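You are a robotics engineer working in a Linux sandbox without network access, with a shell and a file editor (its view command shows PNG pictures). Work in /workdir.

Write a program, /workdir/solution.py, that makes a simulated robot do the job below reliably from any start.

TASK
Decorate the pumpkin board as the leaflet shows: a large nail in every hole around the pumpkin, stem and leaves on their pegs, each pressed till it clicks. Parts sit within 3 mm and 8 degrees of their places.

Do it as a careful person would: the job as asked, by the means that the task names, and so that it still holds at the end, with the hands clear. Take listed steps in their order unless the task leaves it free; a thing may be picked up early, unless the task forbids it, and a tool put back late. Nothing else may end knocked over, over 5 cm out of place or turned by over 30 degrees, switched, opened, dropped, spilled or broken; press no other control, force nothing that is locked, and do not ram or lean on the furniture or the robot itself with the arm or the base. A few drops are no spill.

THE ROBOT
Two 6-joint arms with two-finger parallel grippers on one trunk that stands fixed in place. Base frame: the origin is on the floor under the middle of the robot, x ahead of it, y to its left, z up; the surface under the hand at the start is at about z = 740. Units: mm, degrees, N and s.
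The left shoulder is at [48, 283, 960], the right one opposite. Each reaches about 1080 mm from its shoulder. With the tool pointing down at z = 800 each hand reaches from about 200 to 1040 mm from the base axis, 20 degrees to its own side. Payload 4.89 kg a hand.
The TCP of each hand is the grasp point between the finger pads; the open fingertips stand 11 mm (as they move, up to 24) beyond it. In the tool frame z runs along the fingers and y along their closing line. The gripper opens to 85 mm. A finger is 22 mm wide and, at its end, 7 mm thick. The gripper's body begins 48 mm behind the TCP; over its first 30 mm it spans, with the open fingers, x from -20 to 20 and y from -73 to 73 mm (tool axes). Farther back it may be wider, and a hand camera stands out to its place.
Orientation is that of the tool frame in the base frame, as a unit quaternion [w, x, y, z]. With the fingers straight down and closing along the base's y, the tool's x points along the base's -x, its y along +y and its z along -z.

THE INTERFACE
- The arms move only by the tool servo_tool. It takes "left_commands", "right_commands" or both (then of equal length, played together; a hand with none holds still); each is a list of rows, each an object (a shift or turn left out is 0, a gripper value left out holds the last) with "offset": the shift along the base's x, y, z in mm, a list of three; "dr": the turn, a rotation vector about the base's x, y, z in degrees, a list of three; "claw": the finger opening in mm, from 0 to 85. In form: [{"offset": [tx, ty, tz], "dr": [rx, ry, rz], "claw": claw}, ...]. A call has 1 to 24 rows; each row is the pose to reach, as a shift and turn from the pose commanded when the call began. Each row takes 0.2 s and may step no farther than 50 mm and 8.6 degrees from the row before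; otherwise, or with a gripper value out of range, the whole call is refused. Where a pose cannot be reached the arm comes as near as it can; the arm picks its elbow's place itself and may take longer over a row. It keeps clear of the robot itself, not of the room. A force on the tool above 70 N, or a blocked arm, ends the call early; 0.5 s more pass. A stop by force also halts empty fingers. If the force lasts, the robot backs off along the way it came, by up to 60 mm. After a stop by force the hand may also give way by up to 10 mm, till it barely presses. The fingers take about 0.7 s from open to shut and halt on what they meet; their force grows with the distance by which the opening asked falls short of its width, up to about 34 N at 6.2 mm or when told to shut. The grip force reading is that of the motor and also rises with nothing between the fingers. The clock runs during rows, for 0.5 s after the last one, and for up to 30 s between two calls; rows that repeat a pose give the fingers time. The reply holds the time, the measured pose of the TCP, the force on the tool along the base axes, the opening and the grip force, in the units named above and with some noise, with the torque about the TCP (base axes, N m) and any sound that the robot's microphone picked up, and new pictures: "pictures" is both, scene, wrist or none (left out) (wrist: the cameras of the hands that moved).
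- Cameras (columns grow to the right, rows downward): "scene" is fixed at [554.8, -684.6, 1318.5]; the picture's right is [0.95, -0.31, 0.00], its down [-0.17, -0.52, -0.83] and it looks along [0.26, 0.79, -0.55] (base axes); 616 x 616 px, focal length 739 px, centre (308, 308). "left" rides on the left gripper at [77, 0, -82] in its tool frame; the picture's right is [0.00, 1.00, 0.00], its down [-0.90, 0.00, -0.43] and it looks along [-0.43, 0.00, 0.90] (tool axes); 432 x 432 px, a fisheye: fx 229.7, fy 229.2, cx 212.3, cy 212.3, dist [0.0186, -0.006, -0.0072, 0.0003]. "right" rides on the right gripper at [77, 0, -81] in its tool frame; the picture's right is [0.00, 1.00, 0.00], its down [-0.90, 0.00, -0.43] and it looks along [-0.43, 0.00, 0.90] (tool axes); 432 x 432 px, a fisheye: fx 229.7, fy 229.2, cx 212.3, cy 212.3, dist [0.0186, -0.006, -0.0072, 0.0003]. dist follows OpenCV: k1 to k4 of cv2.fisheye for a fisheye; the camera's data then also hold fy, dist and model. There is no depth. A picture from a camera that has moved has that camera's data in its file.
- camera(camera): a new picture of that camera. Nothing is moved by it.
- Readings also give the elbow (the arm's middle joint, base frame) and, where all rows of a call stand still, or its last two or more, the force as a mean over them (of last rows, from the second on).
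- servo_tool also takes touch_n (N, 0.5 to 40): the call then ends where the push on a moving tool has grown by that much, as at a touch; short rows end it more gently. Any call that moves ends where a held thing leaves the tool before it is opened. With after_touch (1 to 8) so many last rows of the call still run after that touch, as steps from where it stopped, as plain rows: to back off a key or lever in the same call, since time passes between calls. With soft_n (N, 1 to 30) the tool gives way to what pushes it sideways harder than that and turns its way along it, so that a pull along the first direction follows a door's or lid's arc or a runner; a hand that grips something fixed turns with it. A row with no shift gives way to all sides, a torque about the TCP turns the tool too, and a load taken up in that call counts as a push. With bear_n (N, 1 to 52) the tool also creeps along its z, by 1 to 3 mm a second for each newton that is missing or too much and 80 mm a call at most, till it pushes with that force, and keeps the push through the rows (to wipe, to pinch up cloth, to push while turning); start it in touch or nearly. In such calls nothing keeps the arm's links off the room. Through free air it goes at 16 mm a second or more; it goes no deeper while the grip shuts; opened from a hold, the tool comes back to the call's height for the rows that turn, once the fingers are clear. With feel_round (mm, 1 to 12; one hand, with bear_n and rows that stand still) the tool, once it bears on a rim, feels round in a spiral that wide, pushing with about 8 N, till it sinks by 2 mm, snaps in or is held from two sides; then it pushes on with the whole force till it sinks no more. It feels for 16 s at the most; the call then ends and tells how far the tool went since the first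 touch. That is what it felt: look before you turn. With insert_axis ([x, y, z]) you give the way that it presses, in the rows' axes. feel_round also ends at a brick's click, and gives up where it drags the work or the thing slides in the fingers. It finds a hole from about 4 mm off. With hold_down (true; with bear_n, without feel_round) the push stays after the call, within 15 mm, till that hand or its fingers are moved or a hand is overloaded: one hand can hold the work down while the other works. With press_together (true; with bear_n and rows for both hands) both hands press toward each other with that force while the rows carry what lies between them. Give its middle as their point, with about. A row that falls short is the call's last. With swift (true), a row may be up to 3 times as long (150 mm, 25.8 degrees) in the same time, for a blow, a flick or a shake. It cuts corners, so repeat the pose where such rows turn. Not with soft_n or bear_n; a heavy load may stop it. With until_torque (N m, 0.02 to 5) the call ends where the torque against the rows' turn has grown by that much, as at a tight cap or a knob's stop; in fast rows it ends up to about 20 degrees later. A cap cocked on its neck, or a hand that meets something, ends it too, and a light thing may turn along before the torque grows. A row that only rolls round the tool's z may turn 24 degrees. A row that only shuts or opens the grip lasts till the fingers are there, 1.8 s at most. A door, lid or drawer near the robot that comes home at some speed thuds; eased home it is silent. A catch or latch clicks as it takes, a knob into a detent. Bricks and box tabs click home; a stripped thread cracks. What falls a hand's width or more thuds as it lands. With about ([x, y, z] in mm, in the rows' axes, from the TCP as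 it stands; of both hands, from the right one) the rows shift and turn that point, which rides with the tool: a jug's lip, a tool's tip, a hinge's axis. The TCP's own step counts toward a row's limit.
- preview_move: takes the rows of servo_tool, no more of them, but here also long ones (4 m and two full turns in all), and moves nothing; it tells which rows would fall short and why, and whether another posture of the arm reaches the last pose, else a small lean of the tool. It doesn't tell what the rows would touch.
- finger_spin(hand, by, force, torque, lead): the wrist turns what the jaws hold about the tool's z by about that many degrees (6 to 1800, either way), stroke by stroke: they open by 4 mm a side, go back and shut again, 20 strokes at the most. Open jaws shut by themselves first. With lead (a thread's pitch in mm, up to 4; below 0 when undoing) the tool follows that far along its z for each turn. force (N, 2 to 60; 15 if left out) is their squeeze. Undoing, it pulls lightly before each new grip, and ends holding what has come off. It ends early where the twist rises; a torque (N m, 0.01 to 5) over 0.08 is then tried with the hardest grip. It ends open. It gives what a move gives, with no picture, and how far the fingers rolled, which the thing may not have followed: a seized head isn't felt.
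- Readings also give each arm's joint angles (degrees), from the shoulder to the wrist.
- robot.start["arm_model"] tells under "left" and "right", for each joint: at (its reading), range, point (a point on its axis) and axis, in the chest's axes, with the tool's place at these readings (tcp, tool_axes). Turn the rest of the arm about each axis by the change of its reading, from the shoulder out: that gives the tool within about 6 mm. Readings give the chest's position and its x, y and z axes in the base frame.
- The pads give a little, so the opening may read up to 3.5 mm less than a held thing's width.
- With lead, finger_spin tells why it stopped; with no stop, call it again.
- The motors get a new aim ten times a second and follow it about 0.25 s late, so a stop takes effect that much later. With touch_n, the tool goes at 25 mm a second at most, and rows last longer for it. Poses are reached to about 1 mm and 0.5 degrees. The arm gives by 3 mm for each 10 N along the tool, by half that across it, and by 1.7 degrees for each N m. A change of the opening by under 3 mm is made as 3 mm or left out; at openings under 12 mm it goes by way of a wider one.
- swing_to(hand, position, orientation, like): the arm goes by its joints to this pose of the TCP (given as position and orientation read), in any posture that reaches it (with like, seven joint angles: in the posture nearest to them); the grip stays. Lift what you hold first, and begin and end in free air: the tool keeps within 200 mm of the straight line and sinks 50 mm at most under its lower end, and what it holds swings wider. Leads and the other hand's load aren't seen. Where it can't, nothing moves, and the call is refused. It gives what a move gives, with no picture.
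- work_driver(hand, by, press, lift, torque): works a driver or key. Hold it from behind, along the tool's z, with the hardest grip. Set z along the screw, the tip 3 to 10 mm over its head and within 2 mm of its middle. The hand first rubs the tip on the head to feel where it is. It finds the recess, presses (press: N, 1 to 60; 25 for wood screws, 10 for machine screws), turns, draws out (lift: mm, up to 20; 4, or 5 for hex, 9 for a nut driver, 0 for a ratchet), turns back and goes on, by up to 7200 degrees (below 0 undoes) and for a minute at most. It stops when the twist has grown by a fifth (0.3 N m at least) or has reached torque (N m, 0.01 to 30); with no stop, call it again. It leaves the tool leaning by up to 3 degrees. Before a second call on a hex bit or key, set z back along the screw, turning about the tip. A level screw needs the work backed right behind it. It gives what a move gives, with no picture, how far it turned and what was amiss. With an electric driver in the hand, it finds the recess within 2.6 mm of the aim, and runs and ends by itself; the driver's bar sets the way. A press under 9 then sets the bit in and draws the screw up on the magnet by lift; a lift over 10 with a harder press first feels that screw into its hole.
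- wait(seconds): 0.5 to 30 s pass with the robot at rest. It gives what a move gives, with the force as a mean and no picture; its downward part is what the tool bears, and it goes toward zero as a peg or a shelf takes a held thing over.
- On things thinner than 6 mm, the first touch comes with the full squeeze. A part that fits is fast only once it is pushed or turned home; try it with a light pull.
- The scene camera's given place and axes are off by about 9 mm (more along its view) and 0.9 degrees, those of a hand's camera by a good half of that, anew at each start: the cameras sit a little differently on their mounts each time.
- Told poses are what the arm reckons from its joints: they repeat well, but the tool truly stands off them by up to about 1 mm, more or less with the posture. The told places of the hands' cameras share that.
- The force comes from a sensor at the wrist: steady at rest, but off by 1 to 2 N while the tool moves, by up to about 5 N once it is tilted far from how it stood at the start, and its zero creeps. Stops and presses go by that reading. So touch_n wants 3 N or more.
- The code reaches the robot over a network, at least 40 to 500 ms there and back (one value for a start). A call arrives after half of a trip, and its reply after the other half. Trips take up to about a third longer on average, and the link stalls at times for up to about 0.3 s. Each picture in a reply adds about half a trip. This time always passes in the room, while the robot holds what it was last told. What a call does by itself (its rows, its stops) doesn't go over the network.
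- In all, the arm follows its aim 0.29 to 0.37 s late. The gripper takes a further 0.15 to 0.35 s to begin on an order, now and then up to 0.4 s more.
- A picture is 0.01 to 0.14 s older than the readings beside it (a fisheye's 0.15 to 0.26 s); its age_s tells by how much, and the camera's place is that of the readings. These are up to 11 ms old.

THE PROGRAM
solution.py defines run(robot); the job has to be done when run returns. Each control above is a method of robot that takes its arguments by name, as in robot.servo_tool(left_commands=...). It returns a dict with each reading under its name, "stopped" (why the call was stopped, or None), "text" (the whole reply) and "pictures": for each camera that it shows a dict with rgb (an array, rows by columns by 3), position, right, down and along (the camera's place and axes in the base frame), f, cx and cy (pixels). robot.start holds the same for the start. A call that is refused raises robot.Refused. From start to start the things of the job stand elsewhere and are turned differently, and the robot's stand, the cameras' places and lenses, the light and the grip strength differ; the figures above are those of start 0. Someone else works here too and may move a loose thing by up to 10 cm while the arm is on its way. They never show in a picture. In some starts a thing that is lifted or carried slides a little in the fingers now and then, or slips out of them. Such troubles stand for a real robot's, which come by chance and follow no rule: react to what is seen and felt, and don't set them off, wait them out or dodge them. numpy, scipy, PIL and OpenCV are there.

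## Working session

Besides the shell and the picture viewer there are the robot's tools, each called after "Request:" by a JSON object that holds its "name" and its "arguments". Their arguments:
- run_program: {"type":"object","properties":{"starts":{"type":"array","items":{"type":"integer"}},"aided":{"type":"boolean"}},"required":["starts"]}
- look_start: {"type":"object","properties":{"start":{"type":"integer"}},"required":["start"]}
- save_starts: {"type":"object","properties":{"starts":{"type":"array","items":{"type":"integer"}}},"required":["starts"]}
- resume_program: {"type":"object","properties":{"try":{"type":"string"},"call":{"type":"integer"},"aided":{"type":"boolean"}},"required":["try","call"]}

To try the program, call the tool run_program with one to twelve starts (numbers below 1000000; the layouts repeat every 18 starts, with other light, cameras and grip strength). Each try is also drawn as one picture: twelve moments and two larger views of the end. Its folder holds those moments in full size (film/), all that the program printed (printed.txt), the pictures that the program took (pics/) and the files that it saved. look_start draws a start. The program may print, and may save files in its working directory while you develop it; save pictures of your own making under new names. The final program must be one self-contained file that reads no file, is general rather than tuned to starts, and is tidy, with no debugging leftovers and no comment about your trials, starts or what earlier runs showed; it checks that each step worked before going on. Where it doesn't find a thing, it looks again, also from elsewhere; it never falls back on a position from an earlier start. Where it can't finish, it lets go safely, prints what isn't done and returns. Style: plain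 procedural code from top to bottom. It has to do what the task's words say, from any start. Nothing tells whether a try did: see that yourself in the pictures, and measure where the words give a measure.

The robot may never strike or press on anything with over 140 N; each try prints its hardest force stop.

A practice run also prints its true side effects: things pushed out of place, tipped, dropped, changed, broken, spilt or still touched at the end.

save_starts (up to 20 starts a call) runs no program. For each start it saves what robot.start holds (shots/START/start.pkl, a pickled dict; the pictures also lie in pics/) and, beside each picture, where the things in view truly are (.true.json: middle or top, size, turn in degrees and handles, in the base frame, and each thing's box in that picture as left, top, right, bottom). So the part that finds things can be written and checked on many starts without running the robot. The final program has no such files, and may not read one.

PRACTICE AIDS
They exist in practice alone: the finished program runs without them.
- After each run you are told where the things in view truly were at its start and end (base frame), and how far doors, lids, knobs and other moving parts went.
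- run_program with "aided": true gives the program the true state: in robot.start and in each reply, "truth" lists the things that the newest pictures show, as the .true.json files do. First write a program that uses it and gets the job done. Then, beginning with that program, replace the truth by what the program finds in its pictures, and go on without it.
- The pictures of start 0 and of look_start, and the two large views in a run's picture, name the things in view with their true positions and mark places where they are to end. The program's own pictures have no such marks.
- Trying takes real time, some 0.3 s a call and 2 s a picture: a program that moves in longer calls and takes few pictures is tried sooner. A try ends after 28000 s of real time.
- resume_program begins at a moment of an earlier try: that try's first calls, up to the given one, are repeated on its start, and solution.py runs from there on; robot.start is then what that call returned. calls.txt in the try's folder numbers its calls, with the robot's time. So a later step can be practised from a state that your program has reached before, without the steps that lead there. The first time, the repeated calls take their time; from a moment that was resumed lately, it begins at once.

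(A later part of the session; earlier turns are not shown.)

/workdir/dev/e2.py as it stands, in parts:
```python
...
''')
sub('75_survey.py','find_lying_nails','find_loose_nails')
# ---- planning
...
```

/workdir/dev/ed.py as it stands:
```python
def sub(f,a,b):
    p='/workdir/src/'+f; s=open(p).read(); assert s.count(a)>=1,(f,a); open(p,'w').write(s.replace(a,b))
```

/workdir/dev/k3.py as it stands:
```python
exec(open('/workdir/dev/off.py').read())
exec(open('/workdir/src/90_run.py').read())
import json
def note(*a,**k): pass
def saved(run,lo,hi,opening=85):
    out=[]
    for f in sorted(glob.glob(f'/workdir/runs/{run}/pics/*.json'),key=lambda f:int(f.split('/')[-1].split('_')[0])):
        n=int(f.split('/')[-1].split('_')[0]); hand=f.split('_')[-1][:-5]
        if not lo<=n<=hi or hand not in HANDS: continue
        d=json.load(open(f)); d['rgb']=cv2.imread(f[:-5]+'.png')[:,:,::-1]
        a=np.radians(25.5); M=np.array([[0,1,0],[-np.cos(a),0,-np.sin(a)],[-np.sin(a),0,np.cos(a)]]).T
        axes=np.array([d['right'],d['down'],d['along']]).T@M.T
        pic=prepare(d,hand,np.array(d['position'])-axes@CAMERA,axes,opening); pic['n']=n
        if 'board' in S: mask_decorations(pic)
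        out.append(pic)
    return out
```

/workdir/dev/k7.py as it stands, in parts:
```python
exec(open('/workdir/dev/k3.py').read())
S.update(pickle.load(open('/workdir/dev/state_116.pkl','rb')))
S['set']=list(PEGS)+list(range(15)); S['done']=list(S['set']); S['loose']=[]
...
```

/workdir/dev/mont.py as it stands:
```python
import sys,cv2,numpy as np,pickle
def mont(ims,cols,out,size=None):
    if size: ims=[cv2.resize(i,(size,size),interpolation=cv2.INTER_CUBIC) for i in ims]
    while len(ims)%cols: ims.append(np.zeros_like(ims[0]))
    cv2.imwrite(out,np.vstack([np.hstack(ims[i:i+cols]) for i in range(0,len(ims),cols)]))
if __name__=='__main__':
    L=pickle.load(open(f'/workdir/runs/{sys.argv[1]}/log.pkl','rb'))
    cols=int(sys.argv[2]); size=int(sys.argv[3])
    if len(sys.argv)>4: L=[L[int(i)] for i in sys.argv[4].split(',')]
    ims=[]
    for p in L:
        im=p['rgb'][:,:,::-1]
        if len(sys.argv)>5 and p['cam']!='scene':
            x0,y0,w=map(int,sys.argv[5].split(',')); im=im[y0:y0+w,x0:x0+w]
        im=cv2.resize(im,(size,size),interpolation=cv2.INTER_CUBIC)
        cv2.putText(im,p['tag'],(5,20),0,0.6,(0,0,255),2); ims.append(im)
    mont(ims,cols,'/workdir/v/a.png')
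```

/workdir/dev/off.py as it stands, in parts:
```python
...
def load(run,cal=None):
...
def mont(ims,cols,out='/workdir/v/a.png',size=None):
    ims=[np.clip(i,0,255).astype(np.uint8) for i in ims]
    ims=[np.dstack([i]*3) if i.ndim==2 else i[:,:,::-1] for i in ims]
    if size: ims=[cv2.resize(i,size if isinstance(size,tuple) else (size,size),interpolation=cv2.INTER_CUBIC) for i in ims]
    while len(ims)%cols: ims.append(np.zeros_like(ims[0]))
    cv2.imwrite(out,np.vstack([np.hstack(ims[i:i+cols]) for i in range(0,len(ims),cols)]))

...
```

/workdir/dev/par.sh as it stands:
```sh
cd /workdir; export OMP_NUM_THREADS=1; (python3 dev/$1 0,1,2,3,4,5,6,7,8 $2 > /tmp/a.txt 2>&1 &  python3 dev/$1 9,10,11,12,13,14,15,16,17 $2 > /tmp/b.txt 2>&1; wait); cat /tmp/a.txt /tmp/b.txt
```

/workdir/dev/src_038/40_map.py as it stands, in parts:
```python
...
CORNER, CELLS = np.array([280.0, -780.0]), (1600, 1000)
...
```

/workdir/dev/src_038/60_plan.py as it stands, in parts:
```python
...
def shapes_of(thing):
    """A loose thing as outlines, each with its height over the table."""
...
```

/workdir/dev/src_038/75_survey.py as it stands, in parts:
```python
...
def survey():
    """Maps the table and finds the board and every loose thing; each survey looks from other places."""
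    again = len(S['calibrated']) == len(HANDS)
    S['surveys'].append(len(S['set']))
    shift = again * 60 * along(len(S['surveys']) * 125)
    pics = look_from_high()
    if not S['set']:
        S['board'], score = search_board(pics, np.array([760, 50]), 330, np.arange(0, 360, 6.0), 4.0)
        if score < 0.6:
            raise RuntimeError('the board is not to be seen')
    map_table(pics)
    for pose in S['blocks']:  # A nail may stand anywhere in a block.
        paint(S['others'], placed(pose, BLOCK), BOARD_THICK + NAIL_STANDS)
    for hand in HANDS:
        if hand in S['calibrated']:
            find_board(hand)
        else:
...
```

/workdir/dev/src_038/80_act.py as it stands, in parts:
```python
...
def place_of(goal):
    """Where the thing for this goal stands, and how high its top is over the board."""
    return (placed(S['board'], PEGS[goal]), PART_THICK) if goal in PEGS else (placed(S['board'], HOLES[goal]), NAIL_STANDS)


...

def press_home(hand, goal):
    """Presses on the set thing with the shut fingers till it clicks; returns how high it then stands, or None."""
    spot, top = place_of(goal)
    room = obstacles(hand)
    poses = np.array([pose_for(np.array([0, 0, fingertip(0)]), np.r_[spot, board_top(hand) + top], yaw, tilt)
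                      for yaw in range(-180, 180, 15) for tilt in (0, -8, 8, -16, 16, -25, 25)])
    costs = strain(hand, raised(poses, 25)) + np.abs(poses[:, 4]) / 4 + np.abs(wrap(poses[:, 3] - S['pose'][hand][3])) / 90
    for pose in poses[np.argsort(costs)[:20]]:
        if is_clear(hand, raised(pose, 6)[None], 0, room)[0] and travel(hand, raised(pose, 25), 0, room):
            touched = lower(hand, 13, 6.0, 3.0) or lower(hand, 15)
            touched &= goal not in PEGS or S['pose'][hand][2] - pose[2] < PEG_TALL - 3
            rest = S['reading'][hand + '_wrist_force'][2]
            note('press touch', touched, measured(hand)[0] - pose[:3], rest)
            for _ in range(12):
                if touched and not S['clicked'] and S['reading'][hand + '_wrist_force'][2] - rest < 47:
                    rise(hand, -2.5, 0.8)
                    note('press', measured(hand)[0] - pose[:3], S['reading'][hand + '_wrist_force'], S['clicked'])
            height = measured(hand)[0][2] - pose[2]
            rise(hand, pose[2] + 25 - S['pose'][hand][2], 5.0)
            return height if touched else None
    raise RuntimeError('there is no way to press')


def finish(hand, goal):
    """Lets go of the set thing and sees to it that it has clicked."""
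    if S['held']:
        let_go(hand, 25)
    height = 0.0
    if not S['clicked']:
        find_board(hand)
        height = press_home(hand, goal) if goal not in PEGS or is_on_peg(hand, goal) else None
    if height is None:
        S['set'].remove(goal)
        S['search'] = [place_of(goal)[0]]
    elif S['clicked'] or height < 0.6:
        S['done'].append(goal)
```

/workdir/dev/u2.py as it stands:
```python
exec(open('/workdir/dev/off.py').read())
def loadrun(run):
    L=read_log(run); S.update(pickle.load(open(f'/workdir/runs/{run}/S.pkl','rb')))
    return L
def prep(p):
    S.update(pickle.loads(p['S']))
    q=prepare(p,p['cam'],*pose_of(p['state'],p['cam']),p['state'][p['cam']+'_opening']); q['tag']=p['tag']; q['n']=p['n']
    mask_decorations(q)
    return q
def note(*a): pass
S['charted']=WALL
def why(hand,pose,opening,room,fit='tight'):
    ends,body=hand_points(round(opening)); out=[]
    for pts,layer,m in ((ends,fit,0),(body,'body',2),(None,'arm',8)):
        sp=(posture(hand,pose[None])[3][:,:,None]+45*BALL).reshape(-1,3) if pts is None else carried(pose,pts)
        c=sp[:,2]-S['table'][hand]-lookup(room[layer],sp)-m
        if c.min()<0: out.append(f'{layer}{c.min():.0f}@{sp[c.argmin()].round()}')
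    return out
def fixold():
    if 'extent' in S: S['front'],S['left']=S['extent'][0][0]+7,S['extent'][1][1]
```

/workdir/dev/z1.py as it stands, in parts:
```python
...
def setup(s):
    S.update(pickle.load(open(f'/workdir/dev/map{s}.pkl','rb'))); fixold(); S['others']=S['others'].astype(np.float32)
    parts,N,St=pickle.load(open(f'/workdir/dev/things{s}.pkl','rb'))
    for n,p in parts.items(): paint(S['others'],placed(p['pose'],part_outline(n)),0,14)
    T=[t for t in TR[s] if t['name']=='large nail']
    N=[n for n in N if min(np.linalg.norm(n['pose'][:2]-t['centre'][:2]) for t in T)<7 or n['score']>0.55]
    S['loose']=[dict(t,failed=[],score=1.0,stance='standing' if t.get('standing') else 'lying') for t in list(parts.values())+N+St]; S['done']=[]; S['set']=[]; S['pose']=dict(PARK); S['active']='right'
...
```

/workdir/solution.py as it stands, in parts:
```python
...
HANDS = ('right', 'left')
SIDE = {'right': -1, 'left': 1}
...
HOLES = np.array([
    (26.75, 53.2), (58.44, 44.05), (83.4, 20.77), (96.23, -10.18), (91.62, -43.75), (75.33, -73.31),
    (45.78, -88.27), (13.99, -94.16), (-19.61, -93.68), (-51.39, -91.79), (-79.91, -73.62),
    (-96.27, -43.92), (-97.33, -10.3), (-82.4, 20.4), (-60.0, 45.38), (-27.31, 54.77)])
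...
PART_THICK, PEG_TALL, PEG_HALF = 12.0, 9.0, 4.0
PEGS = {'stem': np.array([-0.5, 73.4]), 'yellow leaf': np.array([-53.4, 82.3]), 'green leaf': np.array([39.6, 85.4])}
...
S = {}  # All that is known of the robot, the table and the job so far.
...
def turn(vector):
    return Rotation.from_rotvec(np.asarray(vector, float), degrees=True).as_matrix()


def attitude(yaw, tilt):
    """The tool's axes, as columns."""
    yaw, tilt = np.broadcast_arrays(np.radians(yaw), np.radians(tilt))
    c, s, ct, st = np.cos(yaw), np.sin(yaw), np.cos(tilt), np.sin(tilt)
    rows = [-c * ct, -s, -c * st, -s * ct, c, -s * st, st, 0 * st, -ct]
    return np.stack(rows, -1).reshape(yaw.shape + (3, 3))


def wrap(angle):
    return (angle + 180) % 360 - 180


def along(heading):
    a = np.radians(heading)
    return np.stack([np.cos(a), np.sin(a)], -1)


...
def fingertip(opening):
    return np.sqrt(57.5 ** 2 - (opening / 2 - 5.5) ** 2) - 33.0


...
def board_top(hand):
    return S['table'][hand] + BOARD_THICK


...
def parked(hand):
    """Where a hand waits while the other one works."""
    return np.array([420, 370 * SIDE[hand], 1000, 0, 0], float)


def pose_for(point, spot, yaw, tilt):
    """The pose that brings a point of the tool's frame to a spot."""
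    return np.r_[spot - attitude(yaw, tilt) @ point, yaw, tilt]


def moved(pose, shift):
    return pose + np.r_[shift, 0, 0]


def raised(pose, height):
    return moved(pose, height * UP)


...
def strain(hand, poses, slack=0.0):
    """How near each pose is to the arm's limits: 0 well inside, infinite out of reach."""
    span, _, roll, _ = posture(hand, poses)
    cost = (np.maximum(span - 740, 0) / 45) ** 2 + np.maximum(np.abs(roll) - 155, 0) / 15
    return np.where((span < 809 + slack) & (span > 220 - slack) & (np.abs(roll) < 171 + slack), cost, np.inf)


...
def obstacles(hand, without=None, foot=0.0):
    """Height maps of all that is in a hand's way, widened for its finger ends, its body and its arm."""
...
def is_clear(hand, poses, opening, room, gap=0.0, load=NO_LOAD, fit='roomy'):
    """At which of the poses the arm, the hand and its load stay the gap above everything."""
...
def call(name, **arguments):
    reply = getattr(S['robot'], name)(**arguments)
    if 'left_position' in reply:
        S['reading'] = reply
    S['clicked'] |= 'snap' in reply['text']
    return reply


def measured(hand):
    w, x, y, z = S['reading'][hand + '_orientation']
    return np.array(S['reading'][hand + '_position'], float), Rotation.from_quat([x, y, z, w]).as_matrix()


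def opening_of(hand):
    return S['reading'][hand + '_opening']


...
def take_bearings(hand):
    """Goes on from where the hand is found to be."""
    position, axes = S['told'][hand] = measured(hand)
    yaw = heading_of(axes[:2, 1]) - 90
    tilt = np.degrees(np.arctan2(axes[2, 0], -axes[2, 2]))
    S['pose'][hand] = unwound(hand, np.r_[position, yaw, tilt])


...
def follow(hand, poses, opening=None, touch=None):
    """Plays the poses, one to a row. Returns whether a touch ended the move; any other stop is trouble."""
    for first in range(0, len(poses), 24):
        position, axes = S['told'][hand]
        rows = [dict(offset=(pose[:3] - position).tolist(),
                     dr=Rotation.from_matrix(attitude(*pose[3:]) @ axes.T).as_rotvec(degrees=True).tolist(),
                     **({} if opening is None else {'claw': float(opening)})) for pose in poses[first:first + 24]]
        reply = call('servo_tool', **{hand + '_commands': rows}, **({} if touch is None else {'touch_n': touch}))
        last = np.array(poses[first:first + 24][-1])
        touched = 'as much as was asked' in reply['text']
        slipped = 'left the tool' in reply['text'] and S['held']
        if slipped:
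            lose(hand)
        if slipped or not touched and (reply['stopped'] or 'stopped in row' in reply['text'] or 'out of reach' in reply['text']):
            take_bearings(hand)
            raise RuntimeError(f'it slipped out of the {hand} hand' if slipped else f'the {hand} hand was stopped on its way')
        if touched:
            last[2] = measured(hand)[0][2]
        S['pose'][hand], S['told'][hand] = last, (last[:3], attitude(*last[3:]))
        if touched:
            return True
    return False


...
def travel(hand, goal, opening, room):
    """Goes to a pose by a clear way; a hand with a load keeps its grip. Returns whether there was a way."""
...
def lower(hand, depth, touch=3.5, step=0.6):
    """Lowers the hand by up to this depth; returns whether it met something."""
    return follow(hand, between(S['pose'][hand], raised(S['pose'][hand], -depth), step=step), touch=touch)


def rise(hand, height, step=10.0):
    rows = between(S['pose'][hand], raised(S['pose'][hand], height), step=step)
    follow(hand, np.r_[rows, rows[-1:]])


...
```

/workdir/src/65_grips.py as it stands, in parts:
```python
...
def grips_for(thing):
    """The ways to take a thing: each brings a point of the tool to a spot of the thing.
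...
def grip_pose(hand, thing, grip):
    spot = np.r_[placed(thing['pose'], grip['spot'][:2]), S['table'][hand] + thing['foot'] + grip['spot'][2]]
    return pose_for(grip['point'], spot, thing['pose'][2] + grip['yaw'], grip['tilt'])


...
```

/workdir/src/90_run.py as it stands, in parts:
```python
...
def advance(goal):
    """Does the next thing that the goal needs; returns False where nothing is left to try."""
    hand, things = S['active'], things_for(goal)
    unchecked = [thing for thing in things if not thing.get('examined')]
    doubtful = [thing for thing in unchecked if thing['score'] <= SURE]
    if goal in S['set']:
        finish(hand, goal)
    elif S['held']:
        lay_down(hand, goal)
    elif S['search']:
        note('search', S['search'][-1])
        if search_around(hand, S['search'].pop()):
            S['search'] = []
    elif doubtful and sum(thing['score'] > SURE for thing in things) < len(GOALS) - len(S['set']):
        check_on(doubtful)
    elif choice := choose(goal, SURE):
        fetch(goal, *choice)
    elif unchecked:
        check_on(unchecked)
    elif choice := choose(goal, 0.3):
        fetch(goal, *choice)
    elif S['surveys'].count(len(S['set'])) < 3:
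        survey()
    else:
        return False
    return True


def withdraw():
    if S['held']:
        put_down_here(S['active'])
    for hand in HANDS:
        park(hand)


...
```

View /workdir/v/a.png

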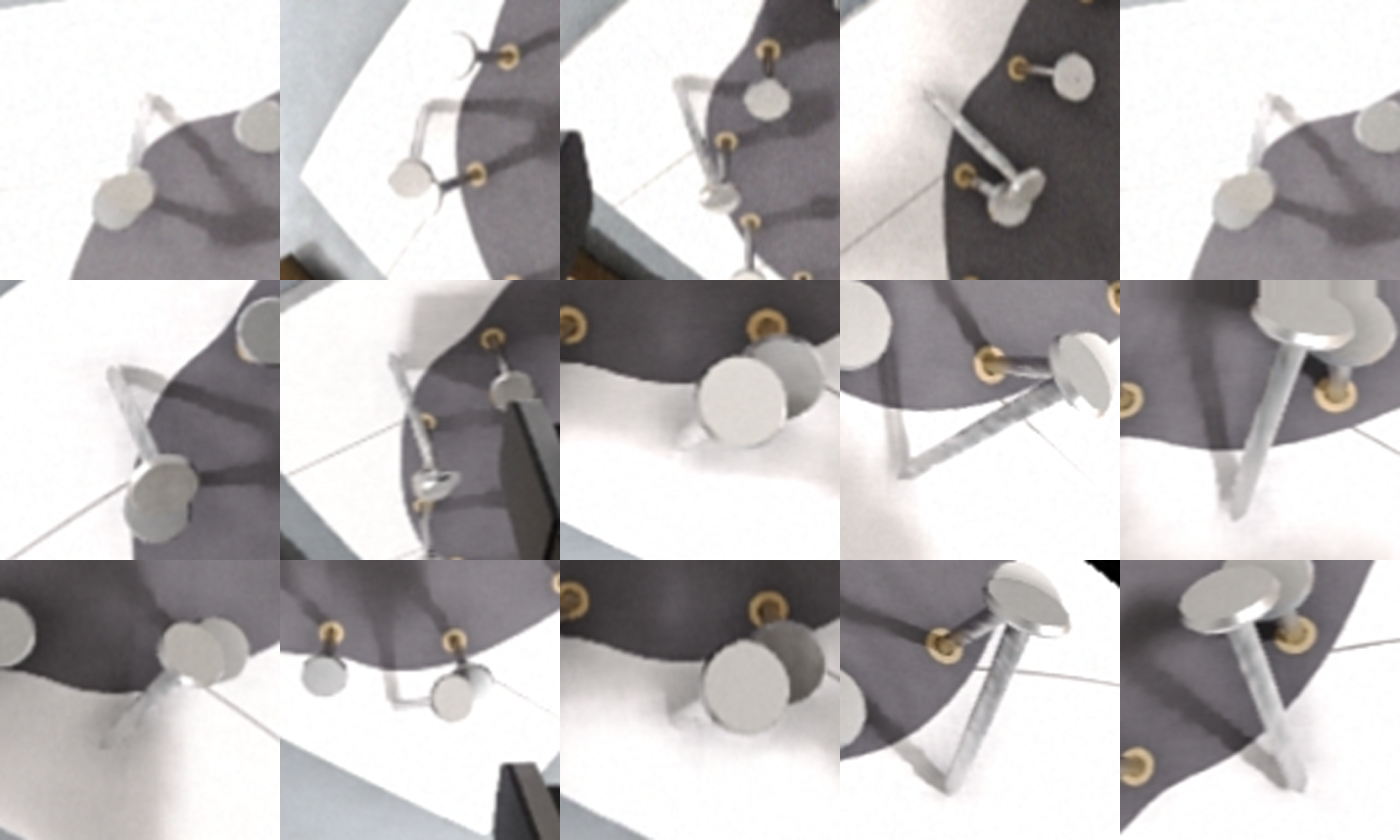

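```bash
cd /workdir && cp dev/src_038/55_propped.py src/55_propped.py && python3 - <<'E'
import sys; sys.path.insert(0,'dev')
from ed import sub
s=open('src/80_act.py').read()
a=s.index("def press_home(hand, goal):"); b=s.index("def finish(hand, goal):")
new='''def go_over_top(hand, goal):
    """Brings the shut fingers 25 mm over the set thing; returns the pose in which they would touch it, or None."""
    spot, top = place_of(goal)
    room = obstacles(hand)
    poses = np.array([pose_for(np.array([0, 0, fingertip(0)]), np.r_[spot, board_top(hand) + top], yaw, tilt)
                      for yaw in range(-180, 180, 15) for tilt in (0, -8, 8, -16, 16, -25, 25)])
    costs = strain(hand, raised(poses, 25)) + np.abs(poses[:, 4]) / 4 + np.abs(wrap(poses[:, 3] - S['pose'][hand][3])) / 90
    for pose in poses[np.argsort(costs)[:20]]:
        if is_clear(hand, raised(pose, 6)[None], 0, room)[0] and travel(hand, raised(pose, 25), 0, room):
            return pose
    return None


def press_home(hand, goal):
    """Presses on the set thing with the shut fingers till it clicks; returns how high it then stands, or None."""
    pose = go_over_top(hand, goal)
    if pose is None:
        raise RuntimeError('there is no way to press')
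    touched = lower(hand, 13, 6.0, 3.0) or lower(hand, 15)
    touched &= goal not in PEGS or S['pose'][hand][2] - pose[2] < PEG_TALL - 3
    rest = S['reading'][hand + '_wrist_force'][2]
    note('press touch', touched, measured(hand)[0] - pose[:3], rest)
    for _ in range(12):
        if touched and not S['clicked'] and S['reading'][hand + '_wrist_force'][2] - rest < 47:
            rise(hand, -2.5, 0.8)
            note('press', measured(hand)[0] - pose[:3], S['reading'][hand + '_wrist_force'], S['clicked'])
    height = measured(hand)[0][2] - pose[2]
    rise(hand, pose[2] + 25 - S['pose'][hand][2], 5.0)
    return height if touched else None


def brush_heads(hand):
    """Circles the shut fingers just over the set nails on the hand's side, to topple a nail that leans on one."""
    holes = [k for k in range(len(HOLES)) if k in S['set'] and SIDE[hand] * (place_of(k)[0] - S['board'][:2])[1] >= 0]
    if holes:
        find_board(hand)
    for hole in holes:
        pose = go_over_top(hand, hole)
        if pose is not None:
            lower(hand, 22, 3.0, 1.0)
            middle = S['pose'][hand]
            note('brush', hole, middle[2] - pose[2], pose[3:])
            follow(hand, [moved(middle, np.r_[7 * along(bearing), 0]) for bearing in range(0, 361, 30)] + [middle])
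            rise(hand, pose[2] + 25 - middle[2])


'''
open('src/80_act.py','w').write(s[:a]+new+s[b:])
sub('75_survey.py', "    S['surveys'].append(len(S['set']))\n", "")
sub('90_run.py', """< 3:
        survey()
""", """< 3:
        S['surveys'].append(len(S['set']))
        for hand in HANDS:
            brush_heads(hand)
        survey()
""")
E
cat > dev/tail_116.py <<'E'
def run(robot):
    S.update(pickle.load(open('/workdir/dev/state_116.pkl','rb')))
    S.update(robot=robot, reading=robot.start, search=[], n=0, loose=[], set=list(PEGS)+list(range(15)), done=list(PEGS)+list(range(15)), surveys=[0,18,18])
    for hand in HANDS: take_bearings(hand)
    for _ in range(40):
        try:
            if 15 in S['done'] or not advance(15): break
        except RuntimeError as trouble: note('TROUBLE',repr(trouble))
    withdraw(); print(S['done'])
E
cat > dev/k8.py <<'E'
# dry run of brush_heads with a stand-in robot
exec(open('/workdir/dev/k3.py').read())
S.update(pickle.load(open('/workdir/dev/state_116.pkl','rb')))
S.update(set=list(PEGS)+list(range(15)),loose=[],held=None,reading={})
def note(*a,**k): print(*a)
def put(h,p,ax,op):
    x,y,z,w=Rotation.from_matrix(ax).as_quat(); S['reading'].update({h+'_position':list(p),h+'_orientation':[w,x,y,z],h+'_opening':op})
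for h in HANDS: put(h,parked(h)[:3],attitude(0,0),50); take_bearings(h)
def call(name,**kw):
    for h in HANDS:
        if h+'_commands' in kw:
            r=kw[h+'_commands'][-1]; p,ax=measured(h); assert len(kw[h+'_commands'])<=24
            put(h,p+r.get('offset',[0,0,0]),turn(r.get('dr',[0,0,0]))@ax,r.get('claw',opening_of(h)))
    return dict(text='',stopped=None)
find_board=activate
for h in HANDS: brush_heads(h)
E
python3 dev/k8.py; (cat src/[0-9]*.py dev/hook.py; cat dev/tail_116.py dev/tail.py) > solution.py; python3 -m py_compile solution.py; sed -n '1550,1568p' runs/038_start116/calls.txt | tr '\n' ';'
```

```text
brush 0 3.0 [0. 0.]
brush 1 3.0 [0. 0.]
brush 2 3.0 [0. 0.]
brush 3 3.0 [0. 0.]
brush 4 3.0 [0. 0.]
brush 5 3.0 [0. 0.]
brush 6 3.0 [0. 0.]
brush 7 3.0 [0. 0.]
brush 8 3.0 [0. 0.]
brush 9 3.0 [0. 0.]
brush 10 3.0 [0. 0.]
brush 11 3.0 [0. 0.]
brush 12 3.0 [0. 0.]
brush 13 3.0 [0. 0.]
brush 14 3.0 [0. 0.]
1550 3078.0 s servo_tool;1551 3078.2 s camera;1552 3080.9 s servo_tool;1553 3081.1 s camera;1554 3083.5 s servo_tool;1555 3083.7 s camera;1556 3086.0 s servo_tool;1557 3086.2 s camera;1558 3090.0 s servo_tool;1559 3090.2 s camera;1560 3092.9 s servo_tool;1561 3093.1 s camera;1562 3098.3 s servo_tool;1563 3100.6 s servo_tool;1564 3100.8 s camera;1565 3103.2 s servo_tool;1566 3103.4 s camera;1567 3105.7 s servo_tool;1568 3105.9 s camera;
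```

```bash
cd /workdir && (nohup bash -c 'bash dev/par.sh z1.py move > /tmp/mc_move.txt; bash dev/par.sh z1.py drop > /tmp/mc_drop.txt' >/dev/null 2>&1 &) ; sleep 20; cat /tmp/a.txt /tmp/b.txt
```

```text
0 5 7 7s
1 9 3 5s
2 6 5 NONE:st[1028.0, -278.0, 337.0] 6s
9 7 5 7s
10 9 3 4s
11 6 6 8s
```

Request:
{"name": "resume_program", "arguments": {"try": "038_start116", "call": 1566, "aided": true}}

```text
start 116: the program ran to its end; ended at 3757 s after 275 calls; force stops 0; side effects: none; picture: runs/039_start116/film.png
truly, at the start (base frame, mm): drilled pumpkin board middle [810.0, 25.0, 753.0], turned -90.0 degrees; large nail middle [613.0, 195.0, 743.0], turned 116.0 degrees; large nail middle [659.0, 228.0, 743.0], turned 168.0 degrees; large nail middle [687.0, 303.0, 743.0], turned 100.0 degrees; large nail middle [633.0, 11.0, 743.0], turned 113.0 degrees; large nail middle [634.0, 117.0, 743.0], turned 90.0 degrees; large nail middle [792.0, 293.0, 743.0], turned 13.0 degrees; large nail middle [609.0, 65.0, 743.0], turned -170.0 degrees; large nail middle [798.0, -265.0, 743.0], turned -148.0 degrees; large nail middle [733.0, -259.0, 743.0], turned 30.0 degrees; large nail middle [615.0, -34.0, 743.0], turned -157.0 degrees; large nail middle [568.0, -116.0, 743.0], turned -101.0 degrees; large nail middle [885.0, -140.0, 743.0], turned -12.0 degrees; large nail middle [642.0, -174.0, 743.0], turned 71.0 degrees; large nail middle [966.0, -64.0, 743.0], turned -3.0 degrees; curly stem middle [918.0, -256.0, 746.0], turned 47.0 degrees
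truly, at the end (base frame, mm): drilled pumpkin board middle [810.0, 25.0, 753.0], turned -90.0 degrees; large nail middle [855.0, 85.0, 766.0], turned -136.0 degrees; large nail middle [830.0, 107.0, 766.0], turned 144.0 degrees; large nail middle [863.0, -2.0, 766.0], turned 174.0 degrees; large nail middle [854.0, -34.0, 766.0], turned -148.0 degrees; large nail middle [716.0, 44.0, 766.0], turned 175.0 degrees; large nail middle [766.0, -68.0, 766.0], turned 135.0 degrees; large nail middle [800.0, -72.0, 766.0], turned -145.0 degrees; large nail middle [736.0, 104.0, 766.0], turned 165.0 degrees; large nail middle [765.0, 121.0, 766.0], turned -135.0 degrees; large nail middle [831.0, -59.0, 766.0], turned -145.0 degrees; large nail middle [717.0, 76.0, 766.0], turned -175.0 degrees; large nail middle [799.0, 122.0, 766.0], turned -74.0 degrees; large nail middle [864.0, 52.0, 766.0], turned 25.0 degrees; curly stem middle [897.0, 33.0, 764.0], turned -91.0 degrees; thick green leaf middle [897.0, -29.0, 764.0], turned -90.0 degrees
['stem', 'yellow leaf', 'green leaf', 0, 1, 2, 3, 4, 5, 6, 7, 8, 9, 10, 11, 12, 13, 14, 15]
cpu 97 MB 706 pics 78 surveys [0, 18, 18, 18] trouble 0
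```

```bash
cd /workdir && ls -ld --time-style=full-iso runs/039*; cut -c1-170 runs/039_start116/notes.txt | head -50; cat /tmp/mc_move.txt /tmp/mc_drop.txt
```

```text
drwxr-xr-x 4 agent agent 4096 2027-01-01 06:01:00.467226081 +0000 runs/039_start116
7 t3123 brush 0 3.00 [0. 0.]
11 t3135 brush 1 3.00 [0. 0.]
15 t3147 brush 2 3.00 [0. 0.]
19 t3159 brush 3 3.00 [0. 0.]
23 t3171 brush 4 3.00 [0. 0.]
27 t3182 brush 5 8.17 [0. 0.]
31 t3194 brush 6 3.00 [0. 0.]
35 t3206 brush 7 3.00 [0. 0.]
45 t3232 brush 8 3.00 [0. 0.]
49 t3244 brush 9 3.00 [0. 0.]
53 t3256 brush 10 3.00 [0. 0.]
57 t3268 brush 11 3.00 [0. 0.]
61 t3280 brush 12 3.00 [0. 0.]
65 t3292 brush 13 3.00 [0. 0.]
69 t3304 brush 14 3.00 [0. 0.]
109 t3374 leaflet 990.00 29.00 0.93
220 t3602 leaflet 990.00 28.00 0.93
220 t3602 SURVEY [('ly', [724.0, -54.0, 148.0], 0.58), ('ly', [720.0, 92.0, 256.0], 0.34), ('ly', [914.0, 113.0, 284.0], 0.3), ('ly', [772.0, 136.0, 52.0], 0.28), ('ly', 
220 t3602 GOAL 15 left faces 10 False
226 t3645 doubt (array([724.5 , -55.31, 152.  ]), 0.61, 0.24)
233 t3654 look nail [723.95 -54.22 148.  ] 0.58 -> (array([724.5 , -55.31, 152.  ]), 0.69, 0.36)
237 t3666 take left faces 10 100 [11.    0.   26.18] touched False -1.50 [ 0.77  0.15 -1.99]
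239 t3669 width 2.00 21.10
244 t3688 laid [580. 160.  40.] -0.50 2.00
246 t3692 GOAL 15 left head 50.00 True
252 t3705 look nail [580. 160.  40.] 1.00 -> (array([579.  , 162.69,  48.88]), 0.93, 0.53)
256 t3715 take left head 50.00 180 [-7.3  0.  20.6] touched True 0.23 [-0.42 -0.42 -0.04]
258 t3717 width 10.50 26.70
262 t3727 board [809.66  24.57 270.04]
267 t3735 nail 15 yaw 10.00 drop 0.39 [-0.08 -0.43]
269 t3740 probe (0, 0) 2.70 [-0.19  0.1 ]
270 t3746 pushed 12.60 [ 0.45 -0.32] True [-0.2, 3.2, 14.5]
0 5 7 7s
1 9 3 5s
2 6 5 NONE:st[1028.0, -278.0, 337.0] 6s
3 9 3 5s
4 6 6 13s
5 7 4 NONE:st[1102.0, -276.0, 67.0] 5s
6 4 8 9s
7 5 7 9s
8 8 4 6s
9 7 5 7s
10 9 3 4s
11 6 6 8s
12 7 5 6s
13 6 5 NONE:st[970.0, -173.0, 190.0] 8s
14 6 6 7s
15 8 4 6s
16 11 1 3s
17 8 4 6s
0 2 8 7s
1 5 5 6s
2 4 6 6s
3 6 4 5s
4 3 7 7s
5 3 7 7s
6 4 6 7s
7 2 8 8s
8 3 7 7s
9 4 6 6s
10 4 6 6s
11 3 6 NONE:15[-71.0, 13.0, -96.0] 8s
12 4 6 6s
13 1 9 9s
14 4 6 6s
15 5 5 6s
16 3 7 7s
17 2 8 8s
```

```bash
cd /workdir && cat > dev/k9.py <<'E'
sys_argv=[]; import sys; sys.argv=sys.argv[:1]
exec(open('/workdir/dev/z1.py').read())
ims=[]
for s,pose in ((2,(1028,-278,337)),(5,(1102,-276,67)),(13,(970,-173,190))):
    setup(s); t=[t for t in S['loose'] if t['name']=='stem'][0]; print('was',t['pose']); t['pose']=np.array(pose,float)
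    room=obstacles('right',t,0); gs=grips_for(t); P=np.array([grip_pose('right',t,g) for g in gs]); ok=np.isfinite(strain('right',P)); ok30=np.isfinite(strain('right',raised(P,30)))
    print(s,len(gs),'reach',ok.sum(),ok30.sum(),'clear',sum(is_clear('right',p[None],g['opening'],room,fit='tight')[0] for p,g,o in zip(P,gs,ok) if o))
    im=np.dstack([np.clip(room['tight'],0,270)**0.5*15]*3).astype(np.uint8).copy(); cv2.polylines(im,[np.round(shapes_of(t)[0][0]-CORNER).astype(np.int32)],True,(255,0,0),2)
    ims.append(np.ascontiguousarray(im[250:850,400:1000].transpose(1,0,2)[::-1,::-1]))
mont(ims,3,size=400)
E
python3 dev/k9.py
```

```text
was [ 951.92 -262.46  326.36]
2 468 reach 74 76 clear 0
was [1036.75 -265.37   43.13]
5 468 reach 12 14 clear 0
was [ 885.92 -169.59  218.21]
13 468 reach 126 122 clear 16
```

View /workdir/v/a.png

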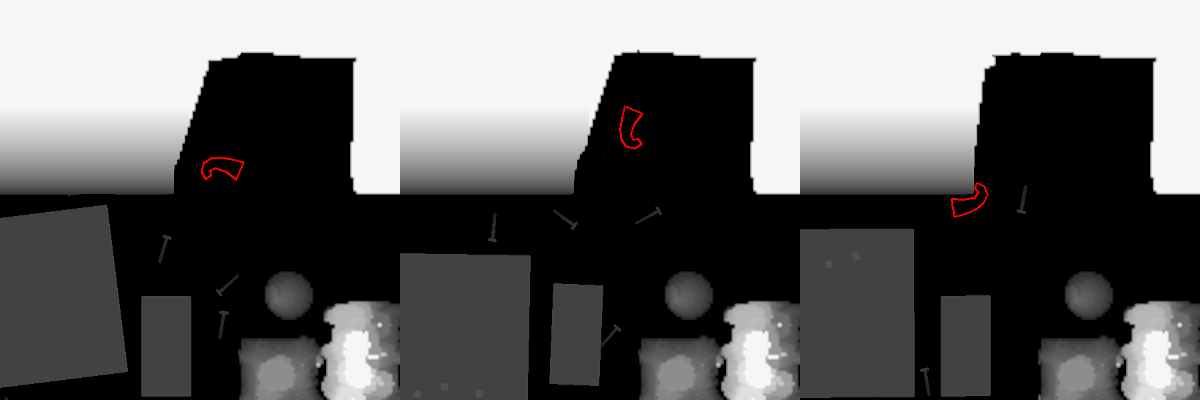

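```bash
cd /workdir && python3 dev/strip.py && python3 -c "import solution" && diff dev/final_038.py solution.py | grep -c '^[<>]'; grep -nE "note\(|open\(|pickle|truth|traceback" solution.py; rm -rf dev/src_040; cp -r src dev/src_040; cp solution.py dev/final_040.py; md5sum solution.py
```

```text
unused top-level: []
2154 lines; longest 129
66
3e741e5dd2ef99d084f6127d2d37638d  solution.py
```

Request:
{"name": "run_program", "arguments": {"starts": [118,119,121,122,124,125,127,128,131,134,138,141], "aided": false}}

```text
start 118: the program ran to its end; ended at 2406 s after 896 calls; force stops 0; side effects: none; picture: runs/040_start118/film.png
truly, at the start (base frame, mm): drilled pumpkin board middle [810.0, 25.0, 753.0], turned -90.0 degrees; large nail middle [649.0, 140.0, 743.0], turned 129.0 degrees; large nail middle [566.0, 28.0, 743.0], turned -126.0 degrees; large nail middle [632.0, 70.0, 743.0], turned -159.0 degrees; large nail middle [583.0, 265.0, 743.0], turned -116.0 degrees; large nail middle [820.0, 338.0, 743.0], turned -13.0 degrees; large nail middle [675.0, 344.0, 743.0], turned 88.0 degrees; large nail middle [636.0, -178.0, 743.0], turned 99.0 degrees; large nail middle [928.0, -160.0, 743.0], turned -11.0 degrees; large nail middle [848.0, -216.0, 743.0], turned -174.0 degrees; large nail middle [1025.0, -252.0, 743.0], turned 32.0 degrees; large nail middle [625.0, 16.0, 743.0], turned 138.0 degrees; large nail middle [804.0, -251.0, 743.0], turned -85.0 degrees; large nail middle [653.0, -38.0, 743.0], turned -72.0 degrees; large nail middle [960.0, -103.0, 743.0], turned -25.0 degrees; curly stem middle [915.0, -234.0, 746.0], turned 148.0 degrees
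truly, at the end (base frame, mm): drilled pumpkin board middle [810.0, 25.0, 753.0], turned -90.0 degrees; large nail middle [765.0, 120.0, 766.0], turned 95.0 degrees; large nail middle [736.0, -52.0, 766.0], turned -144.0 degrees; large nail middle [716.0, 44.0, 766.0], turned -164.0 degrees; large nail middle [854.0, -35.0, 766.0], turned -165.0 degrees; large nail middle [830.0, 107.0, 766.0], turned 145.0 degrees; large nail middle [799.0, 122.0, 766.0], turned 103.0 degrees; large nail middle [855.0, 84.0, 766.0], turned -137.0 degrees; large nail middle [717.0, 76.0, 766.0], turned 145.0 degrees; large nail middle [721.0, -22.0, 766.0], turned -156.0 degrees; large nail middle [715.0, 10.0, 766.0], turned 152.0 degrees; large nail middle [831.0, -60.0, 766.0], turned 173.0 degrees; large nail middle [736.0, 104.0, 766.0], turned 124.0 degrees; large nail middle [863.0, -3.0, 766.0], turned 141.0 degrees; curly stem middle [897.0, 33.0, 764.0], turned -92.0 degrees; thick green leaf middle [897.0, -30.0, 764.0], turned -91.0 degrees
Done: every part and nail has clicked home.

start 119: the simulator could not run this start; take another

start 121: the simulator could not run this start; take another

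start 122: the simulator could not run this start; take another

start 124: the program ran to its end; ended at 2214 s after 912 calls; force stops 0; side effects: none; picture: runs/040_start124/film.png
truly, at the start (base frame, mm): drilled pumpkin board middle [810.0, 125.0, 753.0], turned -90.0 degrees; large nail middle [643.0, 208.0, 743.0], turned 118.0 degrees; large nail middle [859.0, 450.0, 743.0], turned -83.0 degrees; large nail middle [793.0, 425.0, 743.0], turned 124.0 degrees; large nail middle [629.0, 143.0, 743.0], turned 129.0 degrees; large nail middle [534.0, 378.0, 743.0], turned 99.0 degrees; large nail middle [708.0, 429.0, 743.0], turned 167.0 degrees; large nail middle [968.0, 172.0, 743.0], turned 111.0 degrees; large nail middle [577.0, 281.0, 743.0], turned 85.0 degrees; large nail middle [741.0, -152.0, 743.0], turned 40.0 degrees; large nail middle [618.0, -68.0, 743.0], turned -162.0 degrees; large nail middle [877.0, -57.0, 743.0], turned 69.0 degrees; large nail middle [889.0, -181.0, 743.0], turned 13.0 degrees; large nail middle [561.0, -121.0, 743.0], turned -92.0 degrees; large nail middle [953.0, -31.0, 743.0], turned -94.0 degrees; large nail middle [859.0, -121.0, 743.0], turned -175.0 degrees
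truly, at the end (base frame, mm): drilled pumpkin board middle [810.0, 125.0, 753.0], turned -90.0 degrees; large nail middle [799.0, 222.0, 766.0], turned 75.0 degrees; large nail middle [717.0, 175.0, 766.0], turned 174.0 degrees; large nail middle [854.0, 66.0, 766.0], turned 164.0 degrees; large nail middle [855.0, 184.0, 766.0], turned -136.0 degrees; large nail middle [765.0, 221.0, 766.0], turned 95.0 degrees; large nail middle [863.0, 97.0, 766.0], turned -115.0 degrees; large nail middle [715.0, 110.0, 766.0], turned -176.0 degrees; large nail middle [715.0, 144.0, 766.0], turned -175.0 degrees; large nail middle [721.0, 78.0, 766.0], turned 173.0 degrees; large nail middle [800.0, 28.0, 766.0], turned 175.0 degrees; large nail middle [735.0, 204.0, 766.0], turned 154.0 degrees; large nail middle [830.0, 207.0, 766.0], turned -114.0 degrees; curly stem middle [897.0, 133.0, 764.0], turned -90.0 degrees; thick green leaf middle [897.0, 70.0, 764.0], turned -90.0 degrees; thick yellow leaf middle [893.0, 193.0, 764.0], turned -90.0 degrees
nail 10: it slipped out of the right hand
nail 13: it slipped out of the left hand
nail 16: it slipped out of the right hand
Done: every part and nail has clicked home.

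start 125: the program did not end by itself; ended at 203 s after 115 calls; force stops 0; side effects: none; picture: runs/040_start125/film.png
truly, at the start (base frame, mm): drilled pumpkin board middle [810.0, 25.0, 753.0], turned -90.0 degrees; large nail middle [736.0, 354.0, 743.0], turned 20.0 degrees; large nail middle [588.0, 21.0, 743.0], turned 93.0 degrees; large nail middle [786.0, 331.0, 743.0], turned 175.0 degrees; large nail middle [612.0, 208.0, 743.0], turned 82.0 degrees; large nail middle [691.0, 184.0, 743.0], turned 86.0 degrees; large nail middle [878.0, 312.0, 743.0], turned 176.0 degrees; large nail middle [1018.0, 306.0, 743.0], turned -60.0 degrees; large nail middle [597.0, 274.0, 743.0], turned 82.0 degrees; large nail middle [887.0, -219.0, 743.0], turned 101.0 degrees; large nail middle [642.0, -165.0, 743.0], turned 37.0 degrees; large nail middle [617.0, -27.0, 743.0], turned 97.0 degrees; large nail middle [760.0, -252.0, 743.0], turned -114.0 degrees; large nail middle [894.0, -144.0, 743.0], turned -95.0 degrees; large nail middle [616.0, -109.0, 743.0], turned -133.0 degrees; large nail middle [584.0, 110.0, 743.0], turned -147.0 degrees
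truly, at the end (base frame, mm): drilled pumpkin board middle [810.0, 25.0, 753.0], turned -90.0 degrees; large nail middle [736.0, 354.0, 743.0], turned 20.0 degrees; large nail middle [588.0, 21.0, 743.0], turned 93.0 degrees; large nail middle [786.0, 331.0, 743.0], turned 175.0 degrees; large nail middle [612.0, 208.0, 743.0], turned 82.0 degrees; large nail middle [691.0, 184.0, 743.0], turned 86.0 degrees; large nail middle [878.0, 312.0, 743.0], turned 176.0 degrees; large nail middle [1018.0, 306.0, 743.0], turned -60.0 degrees; large nail middle [597.0, 274.0, 743.0], turned 82.0 degrees; large nail middle [887.0, -219.0, 743.0], turned 101.0 degrees; large nail middle [642.0, -165.0, 743.0], turned 37.0 degrees; large nail middle [617.0, -27.0, 743.0], turned 97.0 degrees; large nail middle [760.0, -252.0, 743.0], turned -114.0 degrees; large nail middle [894.0, -144.0, 743.0], turned -95.0 degrees; large nail middle [616.0, -109.0, 743.0], turned -133.0 degrees; large nail middle [584.0, 110.0, 743.0], turned -147.0 degrees

start 127: the simulator could not run this start; take another

start 128: the simulator could not run this start; take another

start 131: the simulator could not run this start; take another

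start 134: the program ran to its end; ended at 1802 s after 808 calls; force stops 0; side effects: none; picture: runs/040_start134/film.png
truly, at the start (base frame, mm): drilled pumpkin board middle [810.0, 25.0, 753.0], turned -90.0 degrees; large nail middle [613.0, 195.0, 743.0], turned 116.0 degrees; large nail middle [659.0, 228.0, 743.0], turned 168.0 degrees; large nail middle [1006.0, 322.0, 743.0], turned 3.0 degrees; large nail middle [687.0, 302.0, 743.0], turned 100.0 degrees; large nail middle [633.0, 11.0, 743.0], turned 113.0 degrees; large nail middle [634.0, 117.0, 743.0], turned 90.0 degrees; large nail middle [792.0, 293.0, 743.0], turned 13.0 degrees; large nail middle [747.0, 247.0, 743.0], turned 121.0 degrees; large nail middle [609.0, 65.0, 743.0], turned -170.0 degrees; large nail middle [798.0, -265.0, 743.0], turned -148.0 degrees; large nail middle [733.0, -260.0, 743.0], turned 30.0 degrees; large nail middle [615.0, -34.0, 743.0], turned -157.0 degrees; large nail middle [568.0, -116.0, 743.0], turned -101.0 degrees; large nail middle [885.0, -140.0, 743.0], turned -12.0 degrees; large nail middle [642.0, -174.0, 743.0], turned 71.0 degrees
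truly, at the end (base frame, mm): drilled pumpkin board middle [810.0, 25.0, 753.0], turned -90.0 degrees; large nail middle [717.0, 76.0, 766.0], turned 177.0 degrees; large nail middle [715.0, 10.0, 766.0], turned 175.0 degrees; large nail middle [865.0, 52.0, 766.0], turned 175.0 degrees; large nail middle [855.0, 85.0, 766.0], turned -134.0 degrees; large nail middle [863.0, -2.0, 766.0], turned 176.0 degrees; large nail middle [800.0, -72.0, 766.0], turned -145.0 degrees; large nail middle [736.0, 104.0, 766.0], turned 154.0 degrees; large nail middle [721.0, -22.0, 766.0], turned 145.0 degrees; large nail middle [736.0, -51.0, 766.0], turned -144.0 degrees; large nail middle [799.0, 122.0, 766.0], turned -76.0 degrees; large nail middle [830.0, 107.0, 766.0], turned -96.0 degrees; large nail middle [766.0, -68.0, 766.0], turned -147.0 degrees; large nail middle [765.0, 121.0, 766.0], turned -136.0 degrees; large nail middle [831.0, -59.0, 766.0], turned -177.0 degrees; large nail middle [716.0, 44.0, 766.0], turned 176.0 degrees
Done: every part and nail has clicked home.

start 138: the simulator could not run this start; take another

start 141: the simulator could not run this start; take another
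```

```bash
cd /workdir; md5sum solution.py dev/final_040.py; wc -l solution.py; free -m; ls; cat dev/ends.py
```

```text
3e741e5dd2ef99d084f6127d2d37638d  solution.py
3e741e5dd2ef99d084f6127d2d37638d  dev/final_040.py
2154 solution.py
               total        used        free      shared  buff/cache   available
Mem:            3984         323        3724          13         121        3661
Swap:              0           0           0
__pycache__
dev
pics
runs
shots
solution.py
src
start0
v
import sys,glob,cv2,numpy as np
sys.path.insert(0,'/workdir/dev')
from mont import mont
ims=[];ims2=[]
for d in sorted(glob.glob(f'/workdir/runs/{sys.argv[1]}_start*')):
    fs=sorted(glob.glob(d+'/film/*.png')); a=cv2.imread(fs[0]); b=cv2.imread(fs[-1])
    diff=(np.abs(a.astype(int)-b).sum(2)>60)
    hsv=cv2.cvtColor(b,cv2.COLOR_BGR2HSV)
    crop=b[170:510,190:560]
    crop=cv2.resize(crop,(640,588),interpolation=cv2.INTER_CUBIC); cv2.putText(crop,d.split('/')[-1],(5,25),0,0.8,(0,0,255),2); ims.append(crop)
    m=cv2.addWeighted(a,0.5,b,0.5,0); cv2.putText(m,d.split('/')[-1],(5,25),0,0.8,(0,0,255),2); ims2.append(m)
mont(ims,3,'/workdir/v/a.png'); mont(ims2,3,'/workdir/v/b.png')
```

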